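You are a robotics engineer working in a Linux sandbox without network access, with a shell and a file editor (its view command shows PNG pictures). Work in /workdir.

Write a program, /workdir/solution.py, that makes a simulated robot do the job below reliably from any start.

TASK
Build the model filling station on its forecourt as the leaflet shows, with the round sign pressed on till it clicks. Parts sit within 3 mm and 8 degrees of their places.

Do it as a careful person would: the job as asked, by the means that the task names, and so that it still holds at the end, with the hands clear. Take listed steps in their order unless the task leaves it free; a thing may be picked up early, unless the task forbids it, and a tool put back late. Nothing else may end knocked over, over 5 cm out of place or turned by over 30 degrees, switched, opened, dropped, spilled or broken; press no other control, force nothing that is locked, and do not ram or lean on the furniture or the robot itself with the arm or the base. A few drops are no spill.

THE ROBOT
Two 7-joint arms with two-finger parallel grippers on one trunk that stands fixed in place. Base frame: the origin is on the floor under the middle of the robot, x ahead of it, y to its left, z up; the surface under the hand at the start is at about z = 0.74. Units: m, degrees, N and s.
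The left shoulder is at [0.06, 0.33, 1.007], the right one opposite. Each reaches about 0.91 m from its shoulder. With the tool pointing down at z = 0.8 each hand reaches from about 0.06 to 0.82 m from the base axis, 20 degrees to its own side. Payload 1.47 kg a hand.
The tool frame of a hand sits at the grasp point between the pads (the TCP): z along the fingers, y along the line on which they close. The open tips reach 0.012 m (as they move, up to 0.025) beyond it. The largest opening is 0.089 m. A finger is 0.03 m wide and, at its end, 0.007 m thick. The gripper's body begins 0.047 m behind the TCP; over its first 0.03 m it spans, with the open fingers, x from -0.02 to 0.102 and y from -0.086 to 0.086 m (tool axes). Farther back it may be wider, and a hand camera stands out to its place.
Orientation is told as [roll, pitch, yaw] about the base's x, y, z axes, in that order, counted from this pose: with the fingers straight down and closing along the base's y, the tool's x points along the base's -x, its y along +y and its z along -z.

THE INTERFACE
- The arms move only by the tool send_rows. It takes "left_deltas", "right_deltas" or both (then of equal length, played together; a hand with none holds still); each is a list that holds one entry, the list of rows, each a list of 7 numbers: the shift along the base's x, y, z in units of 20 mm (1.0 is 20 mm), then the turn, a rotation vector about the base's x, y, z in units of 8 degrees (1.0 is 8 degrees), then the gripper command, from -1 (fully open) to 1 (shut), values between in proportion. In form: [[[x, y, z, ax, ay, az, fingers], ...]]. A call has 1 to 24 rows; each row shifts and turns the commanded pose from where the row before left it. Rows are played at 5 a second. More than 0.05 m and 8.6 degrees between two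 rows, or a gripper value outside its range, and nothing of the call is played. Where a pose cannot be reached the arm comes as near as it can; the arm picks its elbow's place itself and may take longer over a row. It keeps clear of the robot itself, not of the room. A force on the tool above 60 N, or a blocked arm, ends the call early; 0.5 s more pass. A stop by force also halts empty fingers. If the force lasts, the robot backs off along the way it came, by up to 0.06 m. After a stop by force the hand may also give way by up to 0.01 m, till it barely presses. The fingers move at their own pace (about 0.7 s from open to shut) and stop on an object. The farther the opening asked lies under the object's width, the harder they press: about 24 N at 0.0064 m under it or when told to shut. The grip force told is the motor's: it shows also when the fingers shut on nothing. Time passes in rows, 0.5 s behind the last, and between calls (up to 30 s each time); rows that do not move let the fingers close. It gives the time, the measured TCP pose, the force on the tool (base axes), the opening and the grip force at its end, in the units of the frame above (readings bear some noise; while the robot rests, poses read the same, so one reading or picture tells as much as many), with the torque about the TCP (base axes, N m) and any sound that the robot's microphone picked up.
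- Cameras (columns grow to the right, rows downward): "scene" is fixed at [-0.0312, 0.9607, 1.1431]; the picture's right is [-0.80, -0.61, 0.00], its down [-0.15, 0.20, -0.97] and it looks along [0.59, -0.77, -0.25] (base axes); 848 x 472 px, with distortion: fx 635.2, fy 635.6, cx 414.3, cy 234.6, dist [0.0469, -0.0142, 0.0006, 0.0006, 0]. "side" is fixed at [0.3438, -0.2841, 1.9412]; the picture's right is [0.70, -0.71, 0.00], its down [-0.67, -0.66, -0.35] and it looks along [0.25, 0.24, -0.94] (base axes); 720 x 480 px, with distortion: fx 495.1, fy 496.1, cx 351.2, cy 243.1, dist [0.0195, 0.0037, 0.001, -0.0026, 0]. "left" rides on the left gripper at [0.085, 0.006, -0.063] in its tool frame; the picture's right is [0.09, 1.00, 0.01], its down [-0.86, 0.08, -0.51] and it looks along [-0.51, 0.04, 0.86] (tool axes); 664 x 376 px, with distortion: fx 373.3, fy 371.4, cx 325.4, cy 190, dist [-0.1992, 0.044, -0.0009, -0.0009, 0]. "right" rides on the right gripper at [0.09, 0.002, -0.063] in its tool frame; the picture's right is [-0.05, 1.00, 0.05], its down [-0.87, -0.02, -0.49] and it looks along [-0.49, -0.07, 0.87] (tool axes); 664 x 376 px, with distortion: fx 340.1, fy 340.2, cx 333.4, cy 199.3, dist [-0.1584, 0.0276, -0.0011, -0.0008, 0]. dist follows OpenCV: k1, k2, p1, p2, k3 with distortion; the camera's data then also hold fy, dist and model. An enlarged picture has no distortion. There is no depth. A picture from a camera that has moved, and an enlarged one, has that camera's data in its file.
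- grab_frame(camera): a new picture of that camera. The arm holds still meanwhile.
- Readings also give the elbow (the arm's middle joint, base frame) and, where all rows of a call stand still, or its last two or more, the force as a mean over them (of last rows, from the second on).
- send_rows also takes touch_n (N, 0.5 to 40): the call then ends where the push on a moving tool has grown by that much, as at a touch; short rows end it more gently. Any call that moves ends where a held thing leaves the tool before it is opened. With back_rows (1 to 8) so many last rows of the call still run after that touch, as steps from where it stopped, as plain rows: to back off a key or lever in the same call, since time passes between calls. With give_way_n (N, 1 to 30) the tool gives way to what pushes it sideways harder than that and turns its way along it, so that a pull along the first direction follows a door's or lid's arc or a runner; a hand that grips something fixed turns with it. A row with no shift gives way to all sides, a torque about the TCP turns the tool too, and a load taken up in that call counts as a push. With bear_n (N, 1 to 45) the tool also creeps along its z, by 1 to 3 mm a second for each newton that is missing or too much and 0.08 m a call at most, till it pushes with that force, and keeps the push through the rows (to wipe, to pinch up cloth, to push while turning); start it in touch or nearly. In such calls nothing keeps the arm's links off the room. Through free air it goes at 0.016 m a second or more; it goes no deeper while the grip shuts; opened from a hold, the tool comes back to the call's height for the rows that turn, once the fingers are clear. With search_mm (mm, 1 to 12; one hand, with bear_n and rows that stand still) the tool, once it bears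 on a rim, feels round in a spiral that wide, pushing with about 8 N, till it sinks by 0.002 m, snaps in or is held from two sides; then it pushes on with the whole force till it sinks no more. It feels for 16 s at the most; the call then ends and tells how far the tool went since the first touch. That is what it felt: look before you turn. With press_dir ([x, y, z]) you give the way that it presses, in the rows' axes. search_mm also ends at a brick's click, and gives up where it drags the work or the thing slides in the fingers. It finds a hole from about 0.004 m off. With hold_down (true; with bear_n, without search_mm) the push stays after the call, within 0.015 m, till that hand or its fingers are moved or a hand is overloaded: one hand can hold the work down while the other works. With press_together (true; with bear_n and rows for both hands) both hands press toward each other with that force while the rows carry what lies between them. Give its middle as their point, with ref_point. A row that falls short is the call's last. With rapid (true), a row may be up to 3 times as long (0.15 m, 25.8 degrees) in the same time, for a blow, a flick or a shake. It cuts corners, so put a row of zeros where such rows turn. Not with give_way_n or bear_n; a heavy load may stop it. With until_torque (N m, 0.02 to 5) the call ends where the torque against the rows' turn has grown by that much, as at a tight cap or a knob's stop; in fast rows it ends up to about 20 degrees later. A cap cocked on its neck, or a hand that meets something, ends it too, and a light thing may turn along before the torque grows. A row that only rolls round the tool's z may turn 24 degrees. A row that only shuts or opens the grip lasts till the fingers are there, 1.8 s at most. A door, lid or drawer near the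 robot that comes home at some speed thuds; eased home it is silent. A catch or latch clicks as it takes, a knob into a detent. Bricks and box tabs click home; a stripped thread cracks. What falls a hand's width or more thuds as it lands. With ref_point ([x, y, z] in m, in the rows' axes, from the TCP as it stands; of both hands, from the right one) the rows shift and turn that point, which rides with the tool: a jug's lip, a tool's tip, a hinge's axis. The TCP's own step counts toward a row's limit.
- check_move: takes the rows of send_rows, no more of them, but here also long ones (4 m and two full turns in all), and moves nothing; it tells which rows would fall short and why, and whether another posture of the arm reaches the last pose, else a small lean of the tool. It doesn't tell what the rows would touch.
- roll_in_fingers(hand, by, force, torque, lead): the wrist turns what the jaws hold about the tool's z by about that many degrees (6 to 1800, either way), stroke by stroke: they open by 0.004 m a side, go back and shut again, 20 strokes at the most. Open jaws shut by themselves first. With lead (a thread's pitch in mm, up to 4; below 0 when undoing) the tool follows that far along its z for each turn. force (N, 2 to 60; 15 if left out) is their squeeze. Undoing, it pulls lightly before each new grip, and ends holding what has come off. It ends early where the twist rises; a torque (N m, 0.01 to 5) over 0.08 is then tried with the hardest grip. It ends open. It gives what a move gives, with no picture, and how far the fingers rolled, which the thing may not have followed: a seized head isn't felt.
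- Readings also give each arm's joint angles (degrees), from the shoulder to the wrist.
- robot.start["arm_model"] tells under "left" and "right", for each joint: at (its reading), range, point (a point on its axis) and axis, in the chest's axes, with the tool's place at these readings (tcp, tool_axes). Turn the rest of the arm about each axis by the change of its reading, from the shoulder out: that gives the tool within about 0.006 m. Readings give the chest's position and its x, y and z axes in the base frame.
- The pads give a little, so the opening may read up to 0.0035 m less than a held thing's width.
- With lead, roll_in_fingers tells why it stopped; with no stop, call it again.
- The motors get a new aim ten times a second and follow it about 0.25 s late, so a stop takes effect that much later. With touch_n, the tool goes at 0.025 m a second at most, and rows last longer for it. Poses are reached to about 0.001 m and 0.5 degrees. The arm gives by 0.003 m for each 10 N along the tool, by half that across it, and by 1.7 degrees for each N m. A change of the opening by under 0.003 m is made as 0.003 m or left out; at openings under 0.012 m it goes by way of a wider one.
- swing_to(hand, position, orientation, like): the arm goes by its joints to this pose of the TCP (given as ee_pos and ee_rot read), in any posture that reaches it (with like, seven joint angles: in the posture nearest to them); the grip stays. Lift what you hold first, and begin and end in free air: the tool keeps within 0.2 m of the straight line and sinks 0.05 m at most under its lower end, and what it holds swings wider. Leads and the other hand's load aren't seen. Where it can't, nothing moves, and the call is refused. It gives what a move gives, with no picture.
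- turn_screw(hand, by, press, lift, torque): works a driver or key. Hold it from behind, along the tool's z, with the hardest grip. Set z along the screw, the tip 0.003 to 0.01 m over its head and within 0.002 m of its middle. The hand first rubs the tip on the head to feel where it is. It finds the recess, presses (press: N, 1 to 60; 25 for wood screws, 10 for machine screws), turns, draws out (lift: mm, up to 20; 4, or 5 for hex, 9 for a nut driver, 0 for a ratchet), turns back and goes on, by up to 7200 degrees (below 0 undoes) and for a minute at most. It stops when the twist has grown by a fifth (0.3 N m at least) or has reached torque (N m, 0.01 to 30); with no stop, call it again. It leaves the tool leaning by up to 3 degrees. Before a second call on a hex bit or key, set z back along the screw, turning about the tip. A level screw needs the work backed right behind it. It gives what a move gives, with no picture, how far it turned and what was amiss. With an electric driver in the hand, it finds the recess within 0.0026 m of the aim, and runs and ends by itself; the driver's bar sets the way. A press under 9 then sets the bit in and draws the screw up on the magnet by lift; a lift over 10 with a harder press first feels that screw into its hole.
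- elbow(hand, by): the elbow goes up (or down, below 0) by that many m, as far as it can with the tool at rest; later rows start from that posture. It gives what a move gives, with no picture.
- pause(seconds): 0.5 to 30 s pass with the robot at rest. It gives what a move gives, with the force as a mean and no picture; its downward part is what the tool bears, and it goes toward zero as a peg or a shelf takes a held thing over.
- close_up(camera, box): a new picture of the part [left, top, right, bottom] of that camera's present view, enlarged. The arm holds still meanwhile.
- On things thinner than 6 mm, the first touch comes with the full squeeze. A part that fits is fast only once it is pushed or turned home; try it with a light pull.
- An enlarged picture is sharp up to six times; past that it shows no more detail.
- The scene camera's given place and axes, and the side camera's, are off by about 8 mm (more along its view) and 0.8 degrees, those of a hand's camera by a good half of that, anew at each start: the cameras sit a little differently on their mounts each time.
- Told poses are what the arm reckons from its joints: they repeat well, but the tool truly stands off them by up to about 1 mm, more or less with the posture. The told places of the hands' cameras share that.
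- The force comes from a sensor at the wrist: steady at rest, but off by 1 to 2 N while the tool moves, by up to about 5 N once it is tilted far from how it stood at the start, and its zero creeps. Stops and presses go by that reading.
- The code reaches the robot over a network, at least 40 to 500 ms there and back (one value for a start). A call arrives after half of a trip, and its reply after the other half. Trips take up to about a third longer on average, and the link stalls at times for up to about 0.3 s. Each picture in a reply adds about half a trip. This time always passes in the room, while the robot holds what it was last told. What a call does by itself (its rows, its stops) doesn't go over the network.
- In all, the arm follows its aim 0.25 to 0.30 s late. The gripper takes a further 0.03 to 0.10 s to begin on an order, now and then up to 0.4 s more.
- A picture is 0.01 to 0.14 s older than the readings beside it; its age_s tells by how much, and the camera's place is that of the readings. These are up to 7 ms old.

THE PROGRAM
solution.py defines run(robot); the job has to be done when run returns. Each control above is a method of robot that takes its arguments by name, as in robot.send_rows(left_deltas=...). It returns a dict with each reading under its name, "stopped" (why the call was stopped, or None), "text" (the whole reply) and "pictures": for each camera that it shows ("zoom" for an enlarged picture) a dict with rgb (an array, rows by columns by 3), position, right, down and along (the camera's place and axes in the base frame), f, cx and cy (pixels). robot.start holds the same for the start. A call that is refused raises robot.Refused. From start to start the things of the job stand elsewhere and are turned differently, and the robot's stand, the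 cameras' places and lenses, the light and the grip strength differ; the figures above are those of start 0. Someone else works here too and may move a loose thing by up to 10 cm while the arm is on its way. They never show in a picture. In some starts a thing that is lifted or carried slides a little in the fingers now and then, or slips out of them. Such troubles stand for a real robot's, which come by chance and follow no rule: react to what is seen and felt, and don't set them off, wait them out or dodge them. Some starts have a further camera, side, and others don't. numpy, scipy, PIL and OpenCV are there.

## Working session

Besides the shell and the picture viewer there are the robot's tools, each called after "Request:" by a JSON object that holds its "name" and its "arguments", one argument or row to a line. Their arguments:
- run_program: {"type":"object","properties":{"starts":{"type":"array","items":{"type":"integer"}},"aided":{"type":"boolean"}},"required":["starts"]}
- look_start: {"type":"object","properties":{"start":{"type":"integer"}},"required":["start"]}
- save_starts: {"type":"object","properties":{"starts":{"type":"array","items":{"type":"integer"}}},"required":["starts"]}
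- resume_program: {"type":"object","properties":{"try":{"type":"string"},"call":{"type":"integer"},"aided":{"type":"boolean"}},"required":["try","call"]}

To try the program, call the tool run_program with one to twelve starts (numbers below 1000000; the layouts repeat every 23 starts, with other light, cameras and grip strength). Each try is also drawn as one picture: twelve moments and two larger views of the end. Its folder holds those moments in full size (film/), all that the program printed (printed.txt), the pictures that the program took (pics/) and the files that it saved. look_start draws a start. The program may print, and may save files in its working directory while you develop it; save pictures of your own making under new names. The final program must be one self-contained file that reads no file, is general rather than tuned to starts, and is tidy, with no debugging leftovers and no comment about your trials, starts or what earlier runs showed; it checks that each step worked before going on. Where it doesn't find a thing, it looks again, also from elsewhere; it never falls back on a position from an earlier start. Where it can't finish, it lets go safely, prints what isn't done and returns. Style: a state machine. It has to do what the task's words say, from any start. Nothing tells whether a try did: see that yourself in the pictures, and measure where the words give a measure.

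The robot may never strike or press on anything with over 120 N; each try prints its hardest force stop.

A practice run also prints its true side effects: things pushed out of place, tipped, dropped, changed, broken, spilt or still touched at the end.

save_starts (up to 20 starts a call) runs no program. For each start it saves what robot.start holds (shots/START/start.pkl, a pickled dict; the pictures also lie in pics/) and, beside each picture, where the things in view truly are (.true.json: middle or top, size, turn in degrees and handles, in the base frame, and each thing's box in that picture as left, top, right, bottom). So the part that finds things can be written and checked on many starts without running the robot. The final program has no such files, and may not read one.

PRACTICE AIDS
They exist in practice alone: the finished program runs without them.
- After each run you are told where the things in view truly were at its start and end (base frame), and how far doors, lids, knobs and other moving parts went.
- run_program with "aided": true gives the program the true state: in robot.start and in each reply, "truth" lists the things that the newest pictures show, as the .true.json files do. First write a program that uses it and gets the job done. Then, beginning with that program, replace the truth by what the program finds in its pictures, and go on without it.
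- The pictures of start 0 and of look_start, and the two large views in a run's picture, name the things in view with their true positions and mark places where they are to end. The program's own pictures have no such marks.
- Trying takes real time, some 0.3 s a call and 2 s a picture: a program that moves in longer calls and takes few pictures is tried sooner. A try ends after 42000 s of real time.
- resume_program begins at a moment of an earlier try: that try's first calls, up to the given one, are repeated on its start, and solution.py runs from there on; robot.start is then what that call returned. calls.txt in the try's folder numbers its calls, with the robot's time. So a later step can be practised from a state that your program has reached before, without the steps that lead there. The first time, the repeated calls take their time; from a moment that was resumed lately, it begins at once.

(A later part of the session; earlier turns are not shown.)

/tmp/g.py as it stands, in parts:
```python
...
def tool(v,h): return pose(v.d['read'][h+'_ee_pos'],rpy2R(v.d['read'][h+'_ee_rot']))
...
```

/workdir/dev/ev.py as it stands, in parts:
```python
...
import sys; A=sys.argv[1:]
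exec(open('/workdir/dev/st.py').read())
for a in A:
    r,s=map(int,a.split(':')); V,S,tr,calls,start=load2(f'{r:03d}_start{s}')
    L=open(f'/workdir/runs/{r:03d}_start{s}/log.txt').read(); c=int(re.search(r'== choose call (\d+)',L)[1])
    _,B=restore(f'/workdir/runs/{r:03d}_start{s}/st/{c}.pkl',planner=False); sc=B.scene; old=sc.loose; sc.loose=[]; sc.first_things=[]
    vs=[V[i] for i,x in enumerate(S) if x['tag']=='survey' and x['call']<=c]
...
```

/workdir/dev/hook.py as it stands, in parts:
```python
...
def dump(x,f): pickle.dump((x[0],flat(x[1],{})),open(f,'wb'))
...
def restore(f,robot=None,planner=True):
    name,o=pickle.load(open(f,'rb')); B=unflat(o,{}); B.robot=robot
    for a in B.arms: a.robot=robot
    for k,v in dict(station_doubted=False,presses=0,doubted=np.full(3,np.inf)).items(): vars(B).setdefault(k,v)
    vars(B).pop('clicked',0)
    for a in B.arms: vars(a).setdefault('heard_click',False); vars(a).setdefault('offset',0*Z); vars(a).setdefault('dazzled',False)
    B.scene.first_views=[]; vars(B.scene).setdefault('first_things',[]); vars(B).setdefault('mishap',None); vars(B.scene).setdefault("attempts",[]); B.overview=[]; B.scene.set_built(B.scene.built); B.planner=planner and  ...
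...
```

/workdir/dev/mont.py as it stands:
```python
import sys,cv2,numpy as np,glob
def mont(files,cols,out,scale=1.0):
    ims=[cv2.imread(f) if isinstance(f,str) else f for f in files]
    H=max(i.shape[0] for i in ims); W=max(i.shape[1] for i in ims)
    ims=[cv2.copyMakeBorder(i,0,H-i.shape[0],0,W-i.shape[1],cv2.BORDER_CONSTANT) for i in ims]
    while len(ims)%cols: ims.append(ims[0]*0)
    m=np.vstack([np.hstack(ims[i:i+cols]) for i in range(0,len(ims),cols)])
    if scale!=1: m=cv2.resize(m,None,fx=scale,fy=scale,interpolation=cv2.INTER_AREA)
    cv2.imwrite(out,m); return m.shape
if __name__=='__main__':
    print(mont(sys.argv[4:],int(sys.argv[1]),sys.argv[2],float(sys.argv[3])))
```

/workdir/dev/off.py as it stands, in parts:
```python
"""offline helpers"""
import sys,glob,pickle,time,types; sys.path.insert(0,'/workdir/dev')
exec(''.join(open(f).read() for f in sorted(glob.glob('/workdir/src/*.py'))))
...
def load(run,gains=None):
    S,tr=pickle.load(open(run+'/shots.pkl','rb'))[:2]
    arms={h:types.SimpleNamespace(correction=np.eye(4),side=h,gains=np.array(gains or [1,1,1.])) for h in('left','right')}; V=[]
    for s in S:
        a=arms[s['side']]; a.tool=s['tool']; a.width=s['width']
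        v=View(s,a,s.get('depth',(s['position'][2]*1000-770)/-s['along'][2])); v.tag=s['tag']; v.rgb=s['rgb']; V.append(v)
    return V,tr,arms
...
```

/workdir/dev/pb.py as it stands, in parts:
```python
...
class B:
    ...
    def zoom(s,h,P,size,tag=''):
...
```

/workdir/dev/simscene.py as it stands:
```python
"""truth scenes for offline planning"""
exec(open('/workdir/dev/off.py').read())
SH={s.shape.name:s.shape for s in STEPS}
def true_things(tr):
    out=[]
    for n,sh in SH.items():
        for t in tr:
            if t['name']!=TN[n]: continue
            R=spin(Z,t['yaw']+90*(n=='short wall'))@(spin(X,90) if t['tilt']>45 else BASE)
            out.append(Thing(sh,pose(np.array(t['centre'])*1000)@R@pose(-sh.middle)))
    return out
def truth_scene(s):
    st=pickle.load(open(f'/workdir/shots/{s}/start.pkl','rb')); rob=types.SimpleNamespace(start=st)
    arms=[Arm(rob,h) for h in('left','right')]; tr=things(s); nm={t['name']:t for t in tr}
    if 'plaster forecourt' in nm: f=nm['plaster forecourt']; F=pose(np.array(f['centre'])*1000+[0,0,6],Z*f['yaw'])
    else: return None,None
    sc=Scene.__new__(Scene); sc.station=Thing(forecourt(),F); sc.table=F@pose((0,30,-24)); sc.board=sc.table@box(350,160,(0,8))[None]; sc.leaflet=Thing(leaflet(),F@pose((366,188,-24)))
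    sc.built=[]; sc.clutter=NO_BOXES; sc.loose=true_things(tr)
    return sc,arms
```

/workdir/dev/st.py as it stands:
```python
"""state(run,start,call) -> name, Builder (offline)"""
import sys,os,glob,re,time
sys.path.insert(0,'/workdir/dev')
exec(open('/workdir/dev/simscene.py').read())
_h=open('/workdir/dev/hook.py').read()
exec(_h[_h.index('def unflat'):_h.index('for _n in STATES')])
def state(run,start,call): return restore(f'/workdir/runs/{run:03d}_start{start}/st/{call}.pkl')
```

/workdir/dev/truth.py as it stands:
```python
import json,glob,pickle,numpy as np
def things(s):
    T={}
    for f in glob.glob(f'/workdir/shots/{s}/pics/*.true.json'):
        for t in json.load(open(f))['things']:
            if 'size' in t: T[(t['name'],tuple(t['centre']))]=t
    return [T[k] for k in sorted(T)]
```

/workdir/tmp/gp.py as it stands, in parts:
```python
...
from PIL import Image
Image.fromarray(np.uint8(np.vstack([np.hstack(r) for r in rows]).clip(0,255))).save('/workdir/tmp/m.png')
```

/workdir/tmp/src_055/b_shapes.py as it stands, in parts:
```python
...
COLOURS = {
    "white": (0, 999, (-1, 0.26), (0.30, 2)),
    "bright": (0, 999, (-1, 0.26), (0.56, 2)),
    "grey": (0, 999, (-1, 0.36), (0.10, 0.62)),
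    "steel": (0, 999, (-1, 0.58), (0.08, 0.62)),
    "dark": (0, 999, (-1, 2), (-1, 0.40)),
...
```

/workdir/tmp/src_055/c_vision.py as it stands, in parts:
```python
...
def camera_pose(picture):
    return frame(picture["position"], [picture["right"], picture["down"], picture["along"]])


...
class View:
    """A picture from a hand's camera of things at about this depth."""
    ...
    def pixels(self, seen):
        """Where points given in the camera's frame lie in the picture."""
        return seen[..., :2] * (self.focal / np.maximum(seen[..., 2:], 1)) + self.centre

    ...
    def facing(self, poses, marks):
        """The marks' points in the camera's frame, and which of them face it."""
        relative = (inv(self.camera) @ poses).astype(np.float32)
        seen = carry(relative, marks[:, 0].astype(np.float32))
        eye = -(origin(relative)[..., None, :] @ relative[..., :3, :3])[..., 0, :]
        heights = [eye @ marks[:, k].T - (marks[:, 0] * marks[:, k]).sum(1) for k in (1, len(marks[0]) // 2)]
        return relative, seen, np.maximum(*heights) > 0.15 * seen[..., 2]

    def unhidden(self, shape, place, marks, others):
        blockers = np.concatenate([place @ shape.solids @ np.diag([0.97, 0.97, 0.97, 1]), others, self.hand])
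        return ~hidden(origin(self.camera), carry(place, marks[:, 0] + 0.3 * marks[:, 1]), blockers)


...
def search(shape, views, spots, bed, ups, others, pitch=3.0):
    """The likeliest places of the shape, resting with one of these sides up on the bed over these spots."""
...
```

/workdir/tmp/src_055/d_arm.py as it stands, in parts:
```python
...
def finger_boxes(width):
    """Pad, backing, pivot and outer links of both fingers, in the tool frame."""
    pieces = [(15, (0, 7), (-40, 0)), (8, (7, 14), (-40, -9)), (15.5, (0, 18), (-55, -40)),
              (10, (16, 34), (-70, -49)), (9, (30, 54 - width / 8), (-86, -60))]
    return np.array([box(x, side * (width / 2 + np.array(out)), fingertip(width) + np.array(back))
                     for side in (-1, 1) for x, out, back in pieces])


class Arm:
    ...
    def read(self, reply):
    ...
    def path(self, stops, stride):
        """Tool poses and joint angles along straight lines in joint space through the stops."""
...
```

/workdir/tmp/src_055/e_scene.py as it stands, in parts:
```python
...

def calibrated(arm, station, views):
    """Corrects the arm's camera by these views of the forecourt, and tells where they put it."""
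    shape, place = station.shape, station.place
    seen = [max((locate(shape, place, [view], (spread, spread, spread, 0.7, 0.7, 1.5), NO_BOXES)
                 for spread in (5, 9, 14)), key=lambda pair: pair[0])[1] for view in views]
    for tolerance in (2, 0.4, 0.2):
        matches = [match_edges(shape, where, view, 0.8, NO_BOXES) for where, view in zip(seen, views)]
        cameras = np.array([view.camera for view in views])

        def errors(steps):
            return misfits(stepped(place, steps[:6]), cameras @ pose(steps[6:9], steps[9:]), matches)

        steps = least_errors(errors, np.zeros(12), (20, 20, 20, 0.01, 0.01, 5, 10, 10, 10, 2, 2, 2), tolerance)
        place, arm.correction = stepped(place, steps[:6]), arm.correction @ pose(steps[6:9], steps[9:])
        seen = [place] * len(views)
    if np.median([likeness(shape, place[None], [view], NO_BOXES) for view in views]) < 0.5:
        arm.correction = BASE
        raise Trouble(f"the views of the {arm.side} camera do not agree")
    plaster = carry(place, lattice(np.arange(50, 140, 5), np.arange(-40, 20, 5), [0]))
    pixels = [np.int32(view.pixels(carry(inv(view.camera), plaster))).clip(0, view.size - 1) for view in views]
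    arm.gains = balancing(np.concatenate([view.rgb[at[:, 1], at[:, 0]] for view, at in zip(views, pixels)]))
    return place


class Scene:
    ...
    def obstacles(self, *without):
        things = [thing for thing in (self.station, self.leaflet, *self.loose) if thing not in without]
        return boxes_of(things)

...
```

```bash
cd /workdir && cat > dev/fshow.py <<'E'
"""fshow.py run:start x y z halfsize(mm) fromCall toCall [max] -> crops around a point from a final run's pics"""
import sys,glob,json,cv2,numpy as np
sys.path.insert(0,'/workdir/dev')
from mont import mont
r,s=sys.argv[1].split(':'); P=np.array([float(x) for x in sys.argv[2:5]]); h=float(sys.argv[5]); a,b=int(sys.argv[6]),int(sys.argv[7]); n=int(sys.argv[8]) if len(sys.argv)>8 else 12
ims=[]
for f in sorted(glob.glob(f'/workdir/runs/{int(r):03d}_start{s}/pics/*zoom.json')):
    c=int(f.split('/')[-1].split('_')[0])
    if not a<=c<=b: continue
    j=json.load(open(f)); q=np.array([j['right'],j['down'],j['along']])@(P-1000*np.array(j['position']))
    if q[2]<30: continue
    u=q[:2]*j['f']/q[2]+[j['cx'],j['cy']]; im=cv2.imread(f[:-4]+'png')
    if not(10<u[0]<im.shape[1]-10 and 10<u[1]<im.shape[0]-10): continue
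    k=150/(h*j['f']/q[2]); im=cv2.warpAffine(im,np.array([[k,0,150-k*u[0]],[0,k,150-k*u[1]]]),(300,300))
    cv2.putText(im,str(c),(5,22),0,.7,(255,0,255),2); ims.append(im)
print(len(ims)); print(mont(ims[:n],4,'/workdir/tmp/m.png',1))
E
python3 dev/fshow.py 56:1043 576 265 765 110 0 420 16; cat dev/off.py
```

```text
58
(1200, 1200, 3)
"""offline helpers"""
import sys,glob,pickle,time,types; sys.path.insert(0,'/workdir/dev')
exec(''.join(open(f).read() for f in sorted(glob.glob('/workdir/src/*.py'))))
from truth import things
from mont import mont
np.set_printoptions(suppress=True,linewidth=200)
def load(run,gains=None):
    S,tr=pickle.load(open(run+'/shots.pkl','rb'))[:2]
    arms={h:types.SimpleNamespace(correction=np.eye(4),side=h,gains=np.array(gains or [1,1,1.])) for h in('left','right')}; V=[]
    for s in S:
        a=arms[s['side']]; a.tool=s['tool']; a.width=s['width']
        v=View(s,a,s.get('depth',(s['position'][2]*1000-770)/-s['along'][2])); v.tag=s['tag']; v.rgb=s['rgb']; V.append(v)
    return V,tr,arms
def draw(v,items,others=NO_BOXES,k=1):
    im=cv2.resize(v.rgb[...,::-1],None,fx=k,fy=k).copy()
    for sh,P in items:
        _,seen,shown=v.facing(P,sh.edges); shown&=v.unhidden(sh,P,sh.edges,others)
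        for u in v.pixels(seen[shown]):
            if abs(u).max()<1e4: cv2.circle(im,(int(((u[0]+.5)*k-.5)*16),int(((u[1]+.5)*k-.5)*16)),12,(0,255,0),-1,cv2.LINE_AA,4)
    return im
def pp(P): return f"{np.round(origin(P),1)} {np.round(Rotation.from_matrix(P[:3,:3]).as_euler('xyz',degrees=True),1)}"
def grid2(x,y,z,p): return np.stack(np.meshgrid(np.arange(*x,p),np.arange(*y,p),[z]),-1).reshape(-1,3).astype(float)
TN={'short wall':'short shop wall','long wall':'long shop wall','shop front':'shop front','roof':'shop roof','red pump':'red fuel pump','green pump':'green fuel pump','column':'canopy column','canopy':'station canopy','pole':'sign pole','sign':'round sign','taxi':'model taxi'}
def err(sh,P,tr):
    c=carry(P,sh.middle)[0]; T=[t for t in tr if t['name']==TN[sh.name]]
    if not T: return 'notruth'
    t=min(T,key=lambda t:norm(np.array(t['centre'])*1000-c)); yaw=np.degrees(np.arctan2(P[1,0],P[0,0])); per=360/len(sh.twins)
    if sh.name=='sign': per=180
    d=c-np.array(t['centre'])*1000; a=(yaw+90*(sh.name=='short wall')-t['yaw']+per/2)%per-per/2
    return ('ok ' if norm(d)<3.5 and abs(a)<5 else 'BAD')+f"{np.round(d,1)} {a:.0f} t{t['tilt']}"

GAINS={0:[205,187,171],10:[210,197,179],13:[196,192,175],19:[194,182,170],2:[216,193,177],9:[189,181,178]}
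GAINS={k:list(np.mean(v)/np.array(v)) for k,v in GAINS.items()}

def load2(run):
    S,tr,calls,start=pickle.load(open(glob.glob('/workdir/runs/'+run)[0]+'/shots.pkl','rb'))
    for s in S:
        if s['rgb'].ndim<3: s['rgb']=cv2.imdecode(s['rgb'],1)
    class L(dict):
        def __missing__(d,i):
            s=S[i]; a=types.SimpleNamespace(offset=s.get('offset',0*Z),correction=s['correction'],side=s['side'],gains=s['gains'],tool=s['tool'],width=s['width'])
            v=d[i]=View(s,a,s['depth']); v.tag=s['tag']; v.n=i; return v
    return L(),S,tr,calls,start
def trueF(tr):
    f=[t for t in tr if t['name']=='plaster forecourt'][0]; return pose(np.array(f['centre'])*1000+[0,0,6],Z*f['yaw'])
```

View /workdir/tmp/m.png

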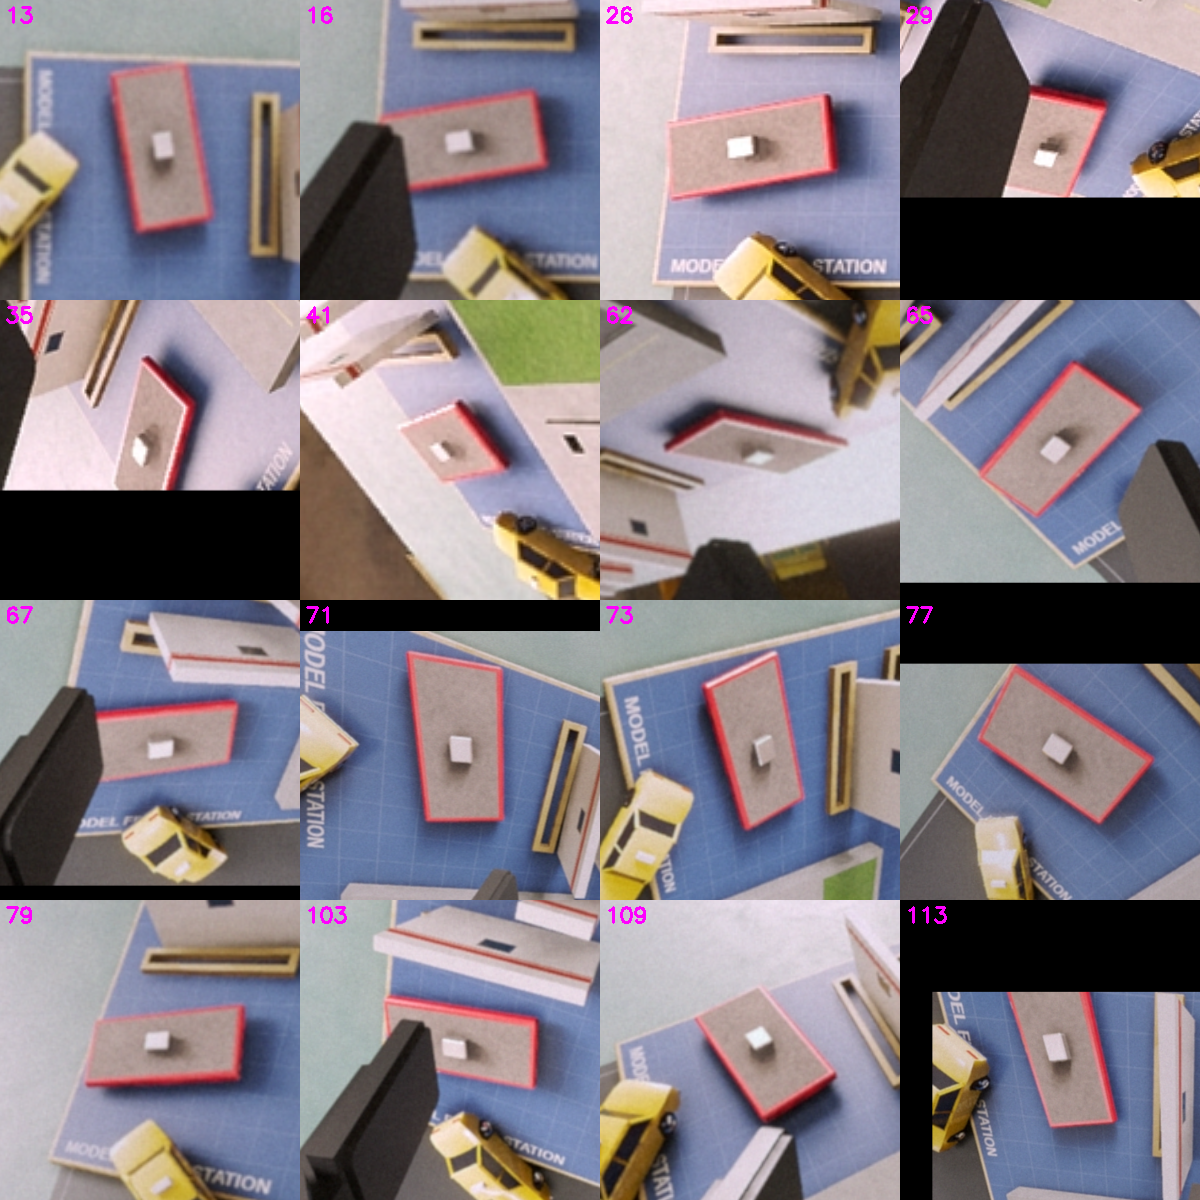

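```bash
cd /workdir && ls runs/*/shots.pkl | wc -l && ls runs | sed 's/_start.*//' | uniq -c | tr '\n' ' ' && df -h . | tail -1 && du -sh runs && cat src/d_arm.py | sed -n 1,400p
```

```text
133
      1 003       1 004       1 005       1 007       1 008       1 009       1 010       1 011       1 012       1 013       1 014       1 015       1 016       1 017       1 018       6 019       2 020       2 021       2 022       8 023       4 024       3 025       3 026       1 027       1 028       3 029       1 030       1 031       6 032       3 033       6 034       5 035       5 036       5 039       1 040       1 041       1 042       4 043       5 044       5 045       6 046       1 047       5 049       5 050       5 051       5 052       5 053       4 054       4 055       5 056 /dev/vda        252G   11G   71G  14% /
8.8G	runs


# ---------------------------------------------------------------------------- the arms

DOWN = spin(Y, 180)
WIDE_OPEN = 89.0
EASY_POSTURE = np.array([0.0, 15, 0, 85, 0, 70, 0])
ROOM = 16.0  # kept to everything while an arm swings
STAGE = np.array([55.0, 55, 55, 55, 55, 55, 110])  # how far each joint may go in one swing


def fingertip(width):
    """How far the fingertips reach beyond the TCP at this opening."""
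    return np.sqrt(55.0 ** 2 - (width / 2 - 9) ** 2) - 30


def finger_boxes(width):
    """Pad, backing, pivot and outer links of both fingers, in the tool frame."""
    pieces = [(15, (0, 7), (-40, 0)), (8, (7, 14), (-40, -9)), (15.5, (0, 18), (-55, -40)),
              (10, (16, 34), (-70, -49)), (9, (30, 54 - width / 8), (-86, -60))]
    return np.array([box(x, side * (width / 2 + np.array(out)), fingertip(width) + np.array(back))
                     for side in (-1, 1) for x, out, back in pieces])


class Arm:
    """One arm with its gripper and camera: its kinematics, its readings and its calls."""

    def __init__(self, robot, side):
        self.robot, self.side = robot, side
        start = robot.start
        model = start["arm_model"][side]
        chest = frame(start["chest position"], start["chest axes"])
        self.pivots = carry(chest, 1000 * np.array(model["point"]))
        self.axes = unit(rotate(chest, np.array(model["axis"])))
        self.model_joints = np.array(model["at"])
        self.model_tool = chest @ frame(model["tcp"], model["tool_axes"])
        self.limits = np.array(model["range"]) + [7, -7]
        self.limits[0] = -80, 80  # ahead of the trunk
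        self.limits[3, 0], self.limits[5, 0] = 32, 15  # short of a straight elbow or wrist
        self.shoulder = self.pivots[0]
        self.home = pose([330, 1.3 * self.shoulder[1], 1150]) @ spin(X, 180)
        self.command, self.heard_click = -1.0, False
        self.load = NO_BOXES  # what it holds, in the tool frame
        self.offset = 0 * Z  # from its told positions to those on which both arms agree
        self.read(start)
        self.optics = start["pictures"][side]
        self.told_mount = inv(self.tool) @ camera_pose(self.optics)
        self.correction = BASE  # from the camera's told pose to its true one
        self.gains = None  # for its white balance, once that is known
        self.dazzled = False  # whether its pictures are too overexposed to be of use
        self.shell = np.array([
            box((-23, 31), 51, (-80, -45)), box((-33, 36), 50, (-125, -80)), box(38, 38, (-160, -125)),
            box(46, 46, (-285, -160)), box((-57, -33), 17, (-119, -80)),
            self.told_mount @ box(16, 16, (-32, 0)),
            pose([58, 0, -105], -35 * Y) @ box(30, 9, 6)])
        forearm = unit(self.pivots[4] - self.pivots[3]) @ self.axes[4] * self.axes[4]
        self.links = [(2, self.link(self.pivots[1], self.pivots[2], 68)),
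                      (3, self.link(self.pivots[3], self.pivots[4] - 250 * unit(forearm), 75)),
                      (4, self.link(self.pivots[4] - 250 * unit(forearm), self.pivots[4], 58))]

    @staticmethod
    def link(a, b, radius):
        along = unit(b - a)
        return (pose((a + b) / 2, unit(np.cross(Z, along)) * np.degrees(np.arccos(along[2])))
                @ box(radius, radius, norm(b - a) / 2 + 0.8 * radius))

    @property
    def mount(self):
        return self.told_mount @ self.correction

    def read(self, reply):
        attitude = Rotation.from_euler("xyz", reply[self.side + "_ee_rot"], degrees=True)
        self.tool = pose(1000 * np.array(reply[self.side + "_ee_pos"]) + self.offset,
                         attitude.as_rotvec(degrees=True)) @ DOWN
        self.joints = np.array(reply[self.side + "_joint angles"])
        self.force = np.array(reply[self.side + "_force"])
        self.width = 1000 * reply[self.side + "_grip_width"]
        self.stopped = reply["stopped"]
        self.heard_click |= bool(re.search(r"heard:.*(click|snap)", reply["text"]))

    def chain(self, joints):
        """How far each link (n, 7, 4, 4) has moved from where the model has it."""
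        turns = pose(self.pivots, (joints - self.model_joints)[..., None] * self.axes) @ pose(-self.pivots)
        return np.stack(list(itertools.accumulate(np.swapaxes(turns, 0, 1), np.matmul)), axis=1)

    def forward(self, joints):
        return self.chain(joints)[:, -1] @ self.model_tool

    def solve(self, tools, near=EASY_POSTURE):
        """Joint angles with the elbow up for tool poses (n, 4, 4), and whether they reach them.

        The last joint stays within half a turn of the given posture, and the limits make room for it.
        """
        wrist = origin(tools) - 250 * tools[:, :3, 2] - self.shoulder
        low, high = np.minimum(self.limits[:, 0], near - 3), np.maximum(self.limits[:, 1], near + 3)
        joints = np.tile(EASY_POSTURE, (len(tools), 1))
        joints[:, 0] = np.degrees(np.arctan2(wrist[:, 1], wrist[:, 0])) * np.sign(self.axes[0, 2])
        weight = np.array([1, 1, 1, 5, 5, 5.0])
        miss = np.full(len(tools), np.inf)
        for _ in range(25):
            busy = np.nonzero(miss > 0.3)[0]
            if not len(busy):
                break
            links = self.chain(joints[busy])
            reached = links[:, -1] @ self.model_tool
            error = step_between(reached, tools[busy]) * weight
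            miss[busy] = norm(error, axis=1)
            axes = rotate(links, self.axes[:, None])[:, :, 0]
            levers = origin(reached)[:, None] - carry(links, self.pivots[:, None])[:, :, 0]
            slopes = np.concatenate([np.radians(np.cross(axes, levers)), axes], axis=2) * weight
            slopes[:, 2] = 0
            normal = np.swapaxes(slopes, 1, 2) @ slopes + 0.02 * np.eye(6)
            change = (slopes @ np.linalg.solve(normal, error[..., None]))[..., 0]
            moved = joints[busy] + np.clip(change, [-25] * 6 + [-180], [25] * 6 + [180])
            joints[busy, :6] = moved.clip(low, high)[:, :6]
            joints[busy, 6] = (moved[:, 6] - near[6] + 180) % 360 - 180 + near[6]
        most_roll = np.where(joints[:, 5] > 105, 135, self.limits[6, 1]).clip(abs(near[6]) + 3)  # else the camera meets the forearm
        return joints, (miss < 1) & (np.abs(joints[:, 6]) < most_roll)

    def hand(self, width):
        return np.concatenate([finger_boxes(width), self.shell])

    def body(self, tools, joints, riding):
        """Boxes (n, k, 4, 4) of the arm's links and of what rides on the tool."""
        links = self.chain(joints)
        arm = np.stack([links[:, index] @ piece for index, piece in self.links], axis=1)
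        return np.concatenate([tools[:, None] @ riding, arm], axis=1)

    @property
    def riding(self):
        return np.concatenate([self.hand(self.width), self.load])

    @property
    def boxes(self):
        return self.body(self.tool[None], self.joints[None], self.riding)[0]

    def follow(self, tools, **options):
        """Sends the tool through the poses; tells whether it went without a stop."""
        tools = np.concatenate([self.tool[None], tools])
        steps = step_between(tools[:-1], tools[1:]) / [20, 20, 20, 8, 8, 8]
        rows = np.c_[steps, np.full(len(steps), self.command)]
        for batch in np.array_split(rows, -(-len(rows) // 24)):
            self.read(self.robot.send_rows(**{self.side + "_deltas": [batch.tolist()]}, **options))
            if self.stopped:
                return False
        return True

    def move(self, tool, stride=25.0, swing=7.0, **options):
        return self.follow(line(self.tool, tool, stride, swing), **options)

    def settle(self, goal, within, point=(0, 0, 0)):
        """Shifts the tool till this point of it is where the goal has it, in spite of sticking joints."""
        for _ in range(4):
            error = (carry(goal, point) - carry(self.tool, point))[0]
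            if norm(error) > within:
                self.move(pose(0.8 * error) @ self.tool)

    def grip(self, width):
        self.command = float(np.clip(1 - 2 * width / WIDE_OPEN, -1, 1))
        self.follow(self.tool[None])

    def swing(self, goal):
        """Goes to these joint angles along a straight line in joint space, in short stages."""
        stages = int(np.abs((goal - self.joints) / STAGE).max()) + 1
        for joints in np.linspace(self.joints, goal, stages + 1)[1:]:
            tool = self.forward(joints[None])[0]
            attitude = Rotation.from_matrix((tool @ DOWN)[:3, :3]).as_euler("xyz", degrees=True)
            self.read(self.robot.swing_to(hand=self.side, position=(origin(tool) / 1000).tolist(),
                                          orientation=attitude.tolist(), like=joints.tolist()))
            if self.stopped:
                raise Trouble(self.stopped)

    def unfold(self):
        """Goes home, into the elbow-up posture that all plans assume."""
        goal = self.solve(self.home[None])[0][0]
        for _ in range(4):
            if np.abs(goal - self.joints).max() > 12:
                try:
                    self.swing(goal)
                except self.robot.Refused:
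                    self.move(self.tool @ spin(Z, -np.clip(self.joints[6], -60, 60)))

    def drive(self, route):
        if route is None:
            raise Trouble(f"the {self.side} hand has no free way")
        out, across, back = route
        if len(out) > 1 and not self.follow(out):
            raise Trouble(self.stopped)
        for joints in across:
            try:
                self.swing(joints)
            except self.robot.Refused:
                self.follow(self.path(np.array([self.joints, joints]), 28)[0])
        if len(back) > 1 and not self.follow(back, touch_n=6):
            raise Trouble(self.stopped)
        self.settle(back[-1], 4)
        if max(apart(self.tool, back[-1])) > 5:
            raise Trouble(f"the {self.side} hand fell short")

    def passes(self, tools, riding, obstacles):
        """Whether the tool can go through these neighbouring poses without touching anything."""
        joints, reached = self.solve(tools)
        return (reached.all() and np.ptp(joints[:, 6]) < 90
                and clearance(self.body(tools, joints, riding), obstacles, 5.0).min() > 1.2)

    def path(self, stops, stride):
        """Tool poses and joint angles along straight lines in joint space through the stops."""
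        joints = [stops[:1]]
        for a, b in zip(stops, stops[1:]):
            tools = self.forward(np.linspace(a, b, 9))
            distance, angle = apart(tools[:-1], tools[1:])
            count = int(8 * max(distance.max() / stride, angle.max() / 7)) + 1
            joints.append(np.linspace(a, b, count + 1)[1:])
        joints = np.concatenate(joints)
        return self.forward(joints), joints

    def beeline(self, a, b):
        """Stops between two postures that keep the tool near the straight line."""
        tools = self.forward(np.linspace(a, b, int(np.abs((b - a) / STAGE).max() * 2) + 2))
        tools[:, :3, 3] = np.linspace(origin(tools[0]), origin(tools[-1]), len(tools))
        stops, reached = self.solve(tools)
        return list(stops[1:-1][reached[1:-1]])

    def route(self, goal, riding, obstacles, start=None, peril=None):
        """A way to the goal clear of the obstacles, or None: poses out, joint angles across, poses in.

        Given the peril of losing a load at any place, it seeks a way with little of it.
        """
        ends = np.array([self.tool if start is None else start, goal])
        first = self.solve(ends[:1], self.joints if start is None else EASY_POSTURE)[0][0]
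        (last,), (reached,) = self.solve(ends[1:])
        gaps = clearance(self.body(ends, np.array([first, last]), riding), obstacles)

        def free(stops, easing):
            """Whether the way has room; with easing, it may be as tight as the ends are, near them."""
            tools, joints = self.path(stops, 14)
            distances = norm(origin(tools)[:, None] - origin(ends), axis=-1)
            needed = (gaps - 0.3 * np.abs(gaps) - 0.5 + 0.05 * distances).min(1).clip(max=ROOM) if easing else ROOM
            return (clearance(self.body(tools, joints, riding), obstacles, ROOM + 1) > needed).all()

        def escapes(joints, courses):
            for course in courses:
                stops = [joints]
                for stop in course:
                    if not free([stops[-1], stop], True):
                        break
                    stops = stops + [stop]
                    if free([stop], False):
                        yield stops

        def ways_out(end, joints, gap):
            """Ways into free air: straight ones, or else bent ones, or with the whole arm raised."""
            def course(shifts):
                stops, fine = self.solve(pose(shifts) @ end, joints)
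                return stops[np.logical_and.accumulate(fine)]

            inward, aside, back = unit((self.shoulder - origin(end)) * [1, 1, 0]), end[:3, 1], -end[:3, 2]
            directions = [Z, back, Z + 0.5 * inward, 0.7 * (back + aside), 0.7 * (back - aside)]
            straight = [np.outer([35, 80, 140, 220], direction) for direction in directions]
            bent = [sidestep + np.outer([0, 50, 110, 180], direction) for direction in directions[:3]
                    for sidestep in (25 * (back + aside), 25 * (back - aside), 70 * back)]
            raised = joints - np.outer([4, 9, 16], np.eye(7)[1])
            ways = list(escapes(joints, map(course, straight))) or list(escapes(joints, map(course, bent)))
            return [[joints]] * bool(gap > ROOM) + ways + list(escapes(joints, [raised]))

        def perils(stops):
            return peril(origin(self.forward(np.array(stops)))) if peril else np.ones(len(stops))

        def first_free(crossing):
            for out, back in pairs:
                across = [out[-1], *crossing(out[-1], back[-1]), back[-1]]
                if free(across, False):
                    return [(out, across, back[::-1])]
            return []

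        if not reached:
            return None
        pairs = itertools.product(ways_out(ends[0], first, gaps[0]), ways_out(goal, last, gaps[1]))
        pairs = sorted(pairs, key=lambda pair: perils(pair[0] + pair[1]).sum())
        ways = first_free(lambda *_: []) + (first_free(self.beeline) if peril else [])
        home = self.solve(self.home[None])[0]
        ways = ways or first_free(lambda *_: home)
        if not ways:
            return None
        out, across, back = min(ways, key=lambda way: np.mean(perils(self.path(way[1], 40)[1]) ** 3))
        return self.path(out, 14)[0], across[1:], self.path(back, 14)[0]

    def views(self, points, enlarged=False):
        """A view without distortion of these points, enlarged to them or as wide as it goes; none if dazzled."""
        if self.dazzled:
            return []
        height, width = self.optics["rgb"].shape[:2]
        low, high = np.zeros(2), np.array([width, height], float)
        seen = carry(inv(self.tool @ self.told_mount), points)
        if enlarged:
            rays = np.clip(seen / np.maximum(seen[:, 2:], 10), [-1.3, -0.9, 1], [1.3, 0.9, 1])
            lens = np.array([[self.optics["f"], 0, self.optics["cx"]],
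                             [0, self.optics.get("fy", self.optics["f"]), self.optics["cy"]], Z])
            pixels = cv2.projectPoints(rays, 0 * Z, 0 * Z, lens, self.optics.get("dist"))[0][:, 0]
            half = np.clip(np.ptp(pixels, axis=0) / 2 + 8, 45, high / 2)
            middle = np.clip((pixels.min(0) + pixels.max(0)) / 2, half, high - half)
            low, high = middle - half, middle + half
        reply = self.robot.close_up(camera=self.side, box=[int(edge) for edge in (*low, *high)])
        return [View(reply["pictures"]["zoom"], self, norm(seen.mean(0)))]
```

```bash
cd /workdir && export OMP_NUM_THREADS=1 && cat > dev/bright.py <<'E'
exec(open('/workdir/dev/st.py').read())
runs={}
for d in sorted(glob.glob('/workdir/runs/*/shots.pkl')):
    m=re.search(r'(\d+)_start(\d+)',d); r,s=int(m[1]),int(m[2])
    if r<23: continue
    L=open(d[:-9]+'log.txt').read()
    if '== calibrate' in L and '== choose' in L: runs[s]=(r,int(re.search(r'== choose call (\d+)',L)[1]))
pickle.dump(runs,open('/workdir/tmp/runs.pkl','wb'))
out=[]
for s,(r,c) in runs.items():
    try:
        S=pickle.load(open(f'/workdir/runs/{r:03d}_start{s}/shots.pkl','rb'))[0]; S=[x for x in S if x['call']<=c]
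        _,B=restore(f'/workdir/runs/{r:03d}_start{s}/st/{c}.pkl',planner=False); sc=B.scene
    except Exception as e: print(r,s,'skip',repr(e)[:50]); continue
    for arm in B.arms:
        acc={}
        for x in S:
            if x['side']!=arm.side or x['tag'] not in('calibrate','survey'): continue
            if x['rgb'].ndim<3: x['rgb']=cv2.imdecode(x['rgb'],1)
            a=types.SimpleNamespace(offset=arm.offset,correction=arm.correction,side=arm.side,gains=arm.gains,tool=x['tool'],width=x['width'])
            v=View.__new__(View); v.arm=a; v.told=camera_pose(x); v.focal=x['f']; v.centre=np.array([x['cx'],x['cy']]); v.hand=a.tool@finger_boxes(a.width); v.size=np.array(x['rgb'].shape[1::-1])
            rgb=np.float32(x['rgb']*arm.gains)/255; hsv=cv2.cvtColor(rgb,cv2.COLOR_RGB2HSV)
            for th in [sc.station]+sc.loose:
                if (th is sc.station)!=(x['tag']=='calibrate') and th is not sc.station: continue
                sh=th.shape; _,seen,shown=v.facing(th.place,sh.spots); px=v.pixels(seen).round().astype(int)
                shown&=((px>1)&(px<v.size-2)).all(1)&v.unhidden(sh,th.place,sh.spots,sc.obstacles(th))
                for ch in set(sh.channels[shown]):
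                    k=shown&(sh.channels==ch)
                    if th is sc.station: k&=sh.spots[:,1,2]>.5
                    acc.setdefault((x['tag'][0]+sh.name,list(COLOURS)[ch]),[]).append(hsv[px[k,1],px[k,0]])
        if acc: out.append((r,s,arm.side,{k:np.concatenate(v) for k,v in acc.items()}))
pickle.dump(out,open('/workdir/tmp/bright.pkl','wb')); print(len(out))
E
time python3 dev/bright.py
```

```text
161
real	0m29.333s
user	0m25.773s
sys	0m2.255s
```

```bash
cd /workdir && cat > tmp/b2.py <<'E'
import pickle,numpy as np
np.set_printoptions(suppress=True,linewidth=200,precision=2)
O=pickle.load(open('tmp/bright.pkl','rb'))
W=np.array([np.median(o[3][('cforecourt','white')][:,2]) for o in O])
print('plaster',np.percentile(W,[0,2,10,50,90,98,100]))
keys=sorted({k for o in O for k in o[3]},key=lambda k:k[::-1])
for k in keys:
    if k[1] not in('grey','steel','dark','white','opening'): continue
    d=[(np.median(o[3][k][:,2]),np.median(o[3][k][:,1]),w) for o,w in zip(O,W) if k in o[3] and len(o[3][k])>30]
    if len(d)<5: continue
    d=np.array(d); print(k,len(d),'V',np.percentile(d[:,0],[0,10,50,90,100]),'V/W',np.percentile(d[:,0]/d[:,2],[0,10,50,90,100])*np.median(W),'S',np.percentile(d[:,1],[0,50,100]))
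E
python3 tmp/b2.py; python3 - <<'E'
import cv2,json,glob,numpy as np
for f in sorted(glob.glob('/workdir/runs/056_start1043/pics/*zoom.json'))[:40]:
    j=json.load(open(f)); im=cv2.imread(f[:-4]+'png'); o=[]
    for P in ([605-10,-16-95,771],[576+5,265-30,768]):
        q=np.array([j['right'],j['down'],j['along']])@(np.array(P)-1000*np.array(j['position'])); u=(q[:2]*j['f']/q[2]+[j['cx'],j['cy']]).astype(int)
        o.append(im[u[1],u[0]][::-1].tolist() if 0<u[0]<im.shape[1] and 0<u[1]<im.shape[0] else None)
    print(f[-13:-10],o,end=' | ')
E
```

```text
plaster [0.57 0.62 0.65 0.74 0.86 0.89 0.96]
('staxi', 'dark') 76 V [0.12 0.15 0.2  0.28 0.33] V/W [0.11 0.16 0.2  0.26 0.28] S [0.13 0.31 0.66]
('cforecourt', 'grey') 161 V [0.33 0.4  0.49 0.58 0.68] V/W [0.42 0.44 0.48 0.53 0.58] S [0.01 0.04 0.1 ]
('sforecourt', 'grey') 130 V [0.33 0.4  0.5  0.6  0.73] V/W [0.4  0.44 0.49 0.54 0.61] S [0.01 0.03 0.09]
('sroof', 'grey') 111 V [0.29 0.41 0.52 0.61 0.72] V/W [0.3  0.44 0.51 0.6  0.72] S [0.02 0.1  0.18]
('slong wall', 'opening') 15 V [0.17 0.21 0.27 0.38 0.4 ] V/W [0.19 0.19 0.25 0.34 0.37] S [0.11 0.2  0.44]
('sshop front', 'opening') 37 V [0.12 0.15 0.22 0.29 0.37] V/W [0.12 0.16 0.22 0.27 0.39] S [0.12 0.28 0.49]
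('spole', 'steel') 78 V [0.16 0.22 0.27 0.36 0.51] V/W [0.19 0.21 0.27 0.33 0.51] S [0.03 0.15 0.31]
('cforecourt', 'white') 161 V [0.57 0.65 0.74 0.86 0.96] V/W [0.74 0.74 0.74 0.74 0.74] S [0.   0.01 0.06]
('scanopy', 'white') 132 V [0.64 0.76 0.87 0.98 1.11] V/W [0.64 0.75 0.86 0.98 1.07] S [0.01 0.05 0.18]
('scolumn', 'white') 109 V [0.56 0.62 0.73 0.86 1.01] V/W [0.55 0.64 0.73 0.84 1.09] S [0.01 0.05 0.16]
('sforecourt', 'white') 143 V [0.56 0.67 0.77 0.86 0.98] V/W [0.68 0.72 0.75 0.8  0.86] S [0.   0.01 0.07]
('sgreen pump', 'white') 24 V [0.6  0.61 0.72 0.91 0.97] V/W [0.6  0.62 0.71 0.85 0.88] S [0.03 0.06 0.13]
('slong wall', 'white') 113 V [0.43 0.58 0.71 0.82 0.92] V/W [0.41 0.58 0.71 0.8  0.88] S [0.03 0.06 0.17]
('sred pump', 'white') 18 V [0.58 0.65 0.69 0.87 0.93] V/W [0.61 0.64 0.7  0.82 0.87] S [0.04 0.05 0.12]
('sroof', 'white') 68 V [0.48 0.58 0.7  0.8  0.92] V/W [0.5  0.58 0.67 0.8  0.89] S [0.03 0.06 0.1 ]
('sshop front', 'white') 98 V [0.55 0.62 0.73 0.84 0.94] V/W [0.55 0.61 0.72 0.85 0.93] S [0.01 0.05 0.26]
('sshort wall', 'white') 124 V [0.42 0.53 0.66 0.8  0.95] V/W [0.44 0.54 0.66 0.77 0.91] S [0.03 0.08 0.19]
('ssign', 'white') 78 V [0.66 0.77 0.89 0.99 1.11] V/W [0.67 0.79 0.87 0.98 1.13] S [0.02 0.05 0.17]
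013 [None, [167, 148, 141]] | 016 [[177, 165, 165], [129, 109, 99]] | 023 [[215, 193, 188], None] | 026 [[211, 188, 186], [197, 164, 156]] | 029 [[211, 189, 186], [202, 168, 159]] | 032 [[196, 175, 172], [187, 158, 149]] | 035 [[199, 181, 177], [192, 161, 152]] | 039 [[222, 197, 196], [206, 172, 164]] | 041 [[221, 199, 194], [187, 155, 144]] | 047 [[183, 171, 174], [157, 136, 128]] | 050 [[175, 167, 166], [122, 100, 91]] | 054 [[205, 192, 192], None] | 057 [[179, 168, 166], None] | 062 [[167, 157, 154], [156, 134, 129]] | 065 [None, [164, 146, 138]] | 067 [[72, 65, 62], [157, 135, 128]] | 071 [None, [171, 151, 146]] | 073 [[177, 165, 168], [163, 142, 136]] | 077 [None, [144, 126, 117]] | 079 [None, [147, 125, 117]] | 085 [[223, 203, 199], None] | 088 [[226, 202, 198], None] | 092 [[218, 197, 193], None] | 094 [[227, 206, 203], None] | 096 [[197, 176, 171], None] | 098 [[215, 190, 189], None] | 103 [None, [158, 132, 122]] | 105 [[199, 186, 187], [194, 172, 167]] | 109 [None, [161, 138, 127]] | 113 [None, [164, 147, 140]] | 123 [[180, 167, 165], None] | 130 [[195, 175, 169], None] | 144 [[192, 181, 176], None] | 145 [[194, 174, 167], None] | 152 [None, [172, 148, 140]] | 154 [None, [59, 58, 48]] | 157 [None, [170, 150, 147]] | 163 [None, [177, 156, 151]] | 173 [[187, 176, 175], None] | 176 [[222, 197, 195], None] | 
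```

```bash
cd /workdir && cat > tmp/b3.py <<'E'
exec(open('/workdir/dev/off.py').read())
np.set_printoptions(precision=2)
O=pickle.load(open('tmp/bright.pkl','rb'))
def within(value, low, high, soft): return np.clip(np.minimum(value - low, high - value) / soft + 0.5, 0, 1)
def fit(h,c,g=1,s=1,dh=0):
    m,sp,S,V=COLOURS[c]; return (within((h[:,0]+dh-m+180)%360-180,-sp,sp,10)*within(h[:,1]*s,*S,.16)*within(h[:,2]*g,*V,.12)).mean()
keys=sorted({k for o in O for k in o[3]},key=lambda k:k[::-1])
for k in keys:
    H=[o[3][k] for o in O if k in o[3] and len(o[3][k])>25]
    if len(H)<5 or k[1] in('opening','blank'): continue
    P=lambda **kw:np.percentile([fit(h,k[1],**kw) for h in H],[0,5,50])
    md=np.array([[np.median((h[:,0]-COLOURS[k[1]][0]+180)%360-180),np.median(h[:,1])] for h in H])
    print(k[0][:8],k[1],P(),'g+',P(g=1.15)[:2],'g-',P(g=.87)[:2],'s+',P(s=1.2)[:2],'s-',P(s=.83)[:2],*(['h',np.percentile(md[:,0],[0,100]).round(),'S',np.percentile(md[:,1],[0,5,50])] if COLOURS[k[1]][1]<99 else []))
E
python3 tmp/b3.py
```

```text
staxi dark [0.58 0.68 0.83] g+ [0.52 0.56] g- [0.65 0.74] s+ [0.58 0.68] s- [0.58 0.68]
cforecou grass [0.93 1.   1.  ] g+ [0.93 1.  ] g- [0.93 1.  ] s+ [0.98 1.  ] s- [0.58 0.79] h [-11.   8.] S [0.41 0.45 0.54]
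sforecou grass [0.87 0.97 1.  ] g+ [0.87 0.97] g- [0.87 0.97] s+ [0.92 0.98] s- [0.46 0.74] h [-11.   8.] S [0.39 0.44 0.53]
sgreen p green [0.32 0.65 0.83] g+ [0.32 0.66] g- [0.32 0.65] s+ [0.46 0.68] s- [0.19 0.62] h [-14.  24.] S [0.33 0.49 0.57]
cforecou grey [0.15 0.7  1.  ] g+ [0.   0.08] g- [0.7  0.98] s+ [0.15 0.7 ] s- [0.15 0.7 ]
sforecou grey [0.1  0.47 1.  ] g+ [0.   0.02] g- [0.42 0.96] s+ [0.1  0.47] s- [0.1  0.47]
sroof grey [0.06 0.36 0.96] g+ [0.01 0.06] g- [0.45 0.83] s+ [0.06 0.36] s- [0.06 0.36]
scolumn red [0.61 0.84 0.96] g+ [0.61 0.84] g- [0.61 0.84] s+ [0.63 0.86] s- [0.59 0.8 ] h [-15.  12.] S [0.49 0.6  0.74]
slong wa red [0.45 0.59 0.89] g+ [0.45 0.59] g- [0.45 0.59] s+ [0.5  0.71] s- [0.37 0.41] h [-7. 12.] S [0.26 0.34 0.56]
sred pum red [0.67 0.74 0.91] g+ [0.68 0.75] g- [0.67 0.74] s+ [0.67 0.75] s- [0.65 0.74] h [-20.  11.] S [0.61 0.64 0.73]
sroof red [0.17 0.35 0.86] g+ [0.17 0.35] g- [0.15 0.35] s+ [0.19 0.4 ] s- [0.14 0.31] h [-142.   13.] S [0.09 0.17 0.58]
sshop fr red [0.28 0.5  0.96] g+ [0.28 0.5 ] g- [0.28 0.5 ] s+ [0.37 0.62] s- [0.2  0.37] h [-13.  24.] S [0.2  0.34 0.71]
sshort w red [0.48 0.75 0.94] g+ [0.48 0.75] g- [0.48 0.75] s+ [0.55 0.81] s- [0.4  0.67] h [-9. 14.] S [0.33 0.5  0.67]
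ssign red [0.   0.08 0.77] g+ [0.   0.08] g- [0.   0.08] s+ [0.01 0.11] s- [0.   0.04] h [-4. 42.] S [0.21 0.35 0.66]
spole steel [0.69 0.88 0.96] g+ [0.64 0.8 ] g- [0.75 0.9 ] s+ [0.69 0.82] s- [0.69 0.89]
cforecou white [0.79 0.85 0.92] g+ [0.81 0.86] g- [0.77 0.81] s+ [0.79 0.85] s- [0.79 0.85]
scanopy white [0.81 0.93 1.  ] g+ [0.85 0.94] g- [0.78 0.89] s+ [0.81 0.9 ] s- [0.81 0.93]
scolumn white [0.74 0.82 0.93] g+ [0.74 0.82] g- [0.74 0.82] s+ [0.65 0.77] s- [0.82 0.85]
sforecou white [0.77 0.84 0.93] g+ [0.81 0.87] g- [0.72 0.8 ] s+ [0.77 0.83] s- [0.77 0.84]
sgreen p white [0.77 0.84 0.99] g+ [0.77 0.88] g- [0.68 0.8 ] s+ [0.7  0.77] s- [0.8  0.86]
slong wa white [0.76 0.8  0.95] g+ [0.76 0.81] g- [0.71 0.78] s+ [0.67 0.71] s- [0.79 0.87]
sred pum white [0.61 0.84 0.96] g+ [0.61 0.85] g- [0.61 0.73] s+ [0.54 0.75] s- [0.68 0.86]
sroof white [0.63 0.67 0.85] g+ [0.68 0.72] g- [0.61 0.63] s+ [0.63 0.67] s- [0.63 0.68]
sshop fr white [0.55 0.81 0.96] g+ [0.55 0.82] g- [0.55 0.78] s+ [0.44 0.73] s- [0.71 0.9 ]
sshort w white [0.68 0.77 0.89] g+ [0.7  0.79] g- [0.65 0.72] s+ [0.59 0.68] s- [0.69 0.8 ]
ssign white [0.78 0.98 1.  ] g+ [0.78 0.98] g- [0.78 0.98] s+ [0.64 0.92] s- [0.84 0.98]
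ssign yellow [0.71 0.74 0.89] g+ [0.71 0.74] g- [0.69 0.73] s+ [0.72 0.75] s- [0.69 0.73] h [-14.   7.] S [0.42 0.54 0.71]
staxi yellow [0.21 0.45 0.85] g+ [0.21 0.45] g- [0.21 0.45] s+ [0.26 0.55] s- [0.17 0.35] h [-4. 48.] S [0.11 0.25 0.53]
```

```bash
cd /workdir && cat > tmp/b4.py <<'E'
exec(open('/workdir/dev/st.py').read())
np.set_printoptions(precision=2)
runs=pickle.load(open('tmp/runs.pkl','rb')); D={}
for s,(r,c) in runs.items():
    if r<35: continue
    _,B=restore(f'/workdir/runs/{r:03d}_start{s}/st/{c}.pkl',planner=False)
    for t in B.scene.loose: D.setdefault(t.shape.name,[]).append((round(float(t.score),2),f'{r}:{s}'))
for k,v in D.items(): v.sort(); print(k,len(v),v[len(v)//2][0],*[f'{a}@{b}' for a,b in v[:6]])
O=pickle.load(open('tmp/bright.pkl','rb'))
print([(o[0],o[1],o[2][0],np.median(o[3][('ssign','red')],0).round(2).tolist()) for o in O if ('ssign','red') in o[3] and len(o[3][('ssign','red')])>25 and 22<np.median(o[3][('ssign','red')][:,0])<100])
E
python3 tmp/b4.py
```

```text
canopy 57 0.76 0.52@43:88 0.57@46:1021 0.62@45:1017 0.64@50:1031 0.65@45:1018 0.65@54:2411
long wall 57 0.72 0.53@39:73 0.56@44:1016 0.6@35:61 0.6@36:50 0.6@44:1013 0.62@53:1039
shop front 57 0.77 0.62@35:52 0.65@35:61 0.66@54:2405 0.67@50:1029 0.68@45:1020 0.69@35:63
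roof 57 0.82 0.53@39:68 0.58@35:52 0.6@36:56 0.62@53:1041 0.66@39:73 0.67@36:50
taxi 57 0.77 0.43@35:52 0.5@46:1024 0.56@55:2394 0.57@36:50 0.59@54:2396 0.6@43:2342
column 114 0.54 0.36@52:1036 0.37@36:47 0.38@35:62 0.39@52:1035 0.4@45:1019 0.41@44:1013
short wall 114 0.65 0.48@39:73 0.52@55:2399 0.54@46:1021 0.55@46:1024 0.56@36:56 0.56@50:1029
red pump 57 0.73 0.54@52:1037 0.6@39:73 0.6@44:1016 0.6@52:1036 0.61@55:2394 0.62@43:2364
green pump 57 0.62 0.45@55:2399 0.48@55:2408 0.49@35:61 0.49@49:1028 0.54@45:1020 0.54@46:1023
sign 57 0.74 0.42@36:56 0.46@54:2402 0.54@35:62 0.59@44:1013 0.6@49:1028 0.61@55:2399
pole 57 0.6 0.28@52:1034 0.38@35:52 0.39@53:1040 0.46@36:65 0.49@35:61 0.49@55:2399
[(29, 10, 'r', [35.06999969482422, 0.5199999809265137, 0.4300000071525574]), (23, 18, 'l', [22.59000015258789, 0.7300000190734863, 0.7099999785423279]), (33, 31, 'l', [38.5, 0.3799999952316284, 0.8600000143051147]), (33, 34, 'r', [22.5, 0.7599999904632568, 0.7400000095367432]), (34, 48, 'l', [46.13999938964844, 0.28999999165534973, 0.9700000286102295]), (35, 62, 'l', [43.36000061035156, 0.38999998569488525, 0.8700000047683716]), (36, 56, 'r', [29.440000534057617, 0.550000011920929, 0.5099999904632568]), (43, 2342, 'r', [40.54999923706055, 0.20999999344348907, 0.6200000047683716]), (43, 2364, 'l', [23.190000534057617, 0.7300000190734863, 0.6499999761581421]), (43, 2364, 'r', [41.75, 0.23999999463558197, 0.8899999856948853]), (44, 1012, 'l', [30.989999771118164, 0.44999998807907104, 0.7099999785423279]), (44, 1013, 'r', [22.020000457763672, 0.6299999952316284, 0.5400000214576721]), (44, 1014, 'l', [27.079999923706055, 0.4099999964237213, 0.8299999833106995]), (49, 1028, 'l', [33.529998779296875, 0.33000001311302185, 0.7200000286102295]), (52, 1035, 'l', [32.52000045776367, 0.36000001430511475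, 0.800000011920929]), (52, 1037, 'l', [33.33000183105469, 0.3400000035762787, 0.6600000262260437]), (53, 1039, 'l', [23.110000610351562, 0.6600000262260437, 0.7099999785423279]), (53, 1040, 'l', [28.219999313354492, 0.4300000071525574, 0.7400000095367432]), (53, 1041, 'r', [24.739999771118164, 0.75, 0.5799999833106995]), (54, 2402, 'r', [22.989999771118164, 0.5400000214576721, 0.5600000023841858]), (55, 2408, 'r', [23.100000381469727, 0.5199999809265137, 0.6000000238418579])]
```

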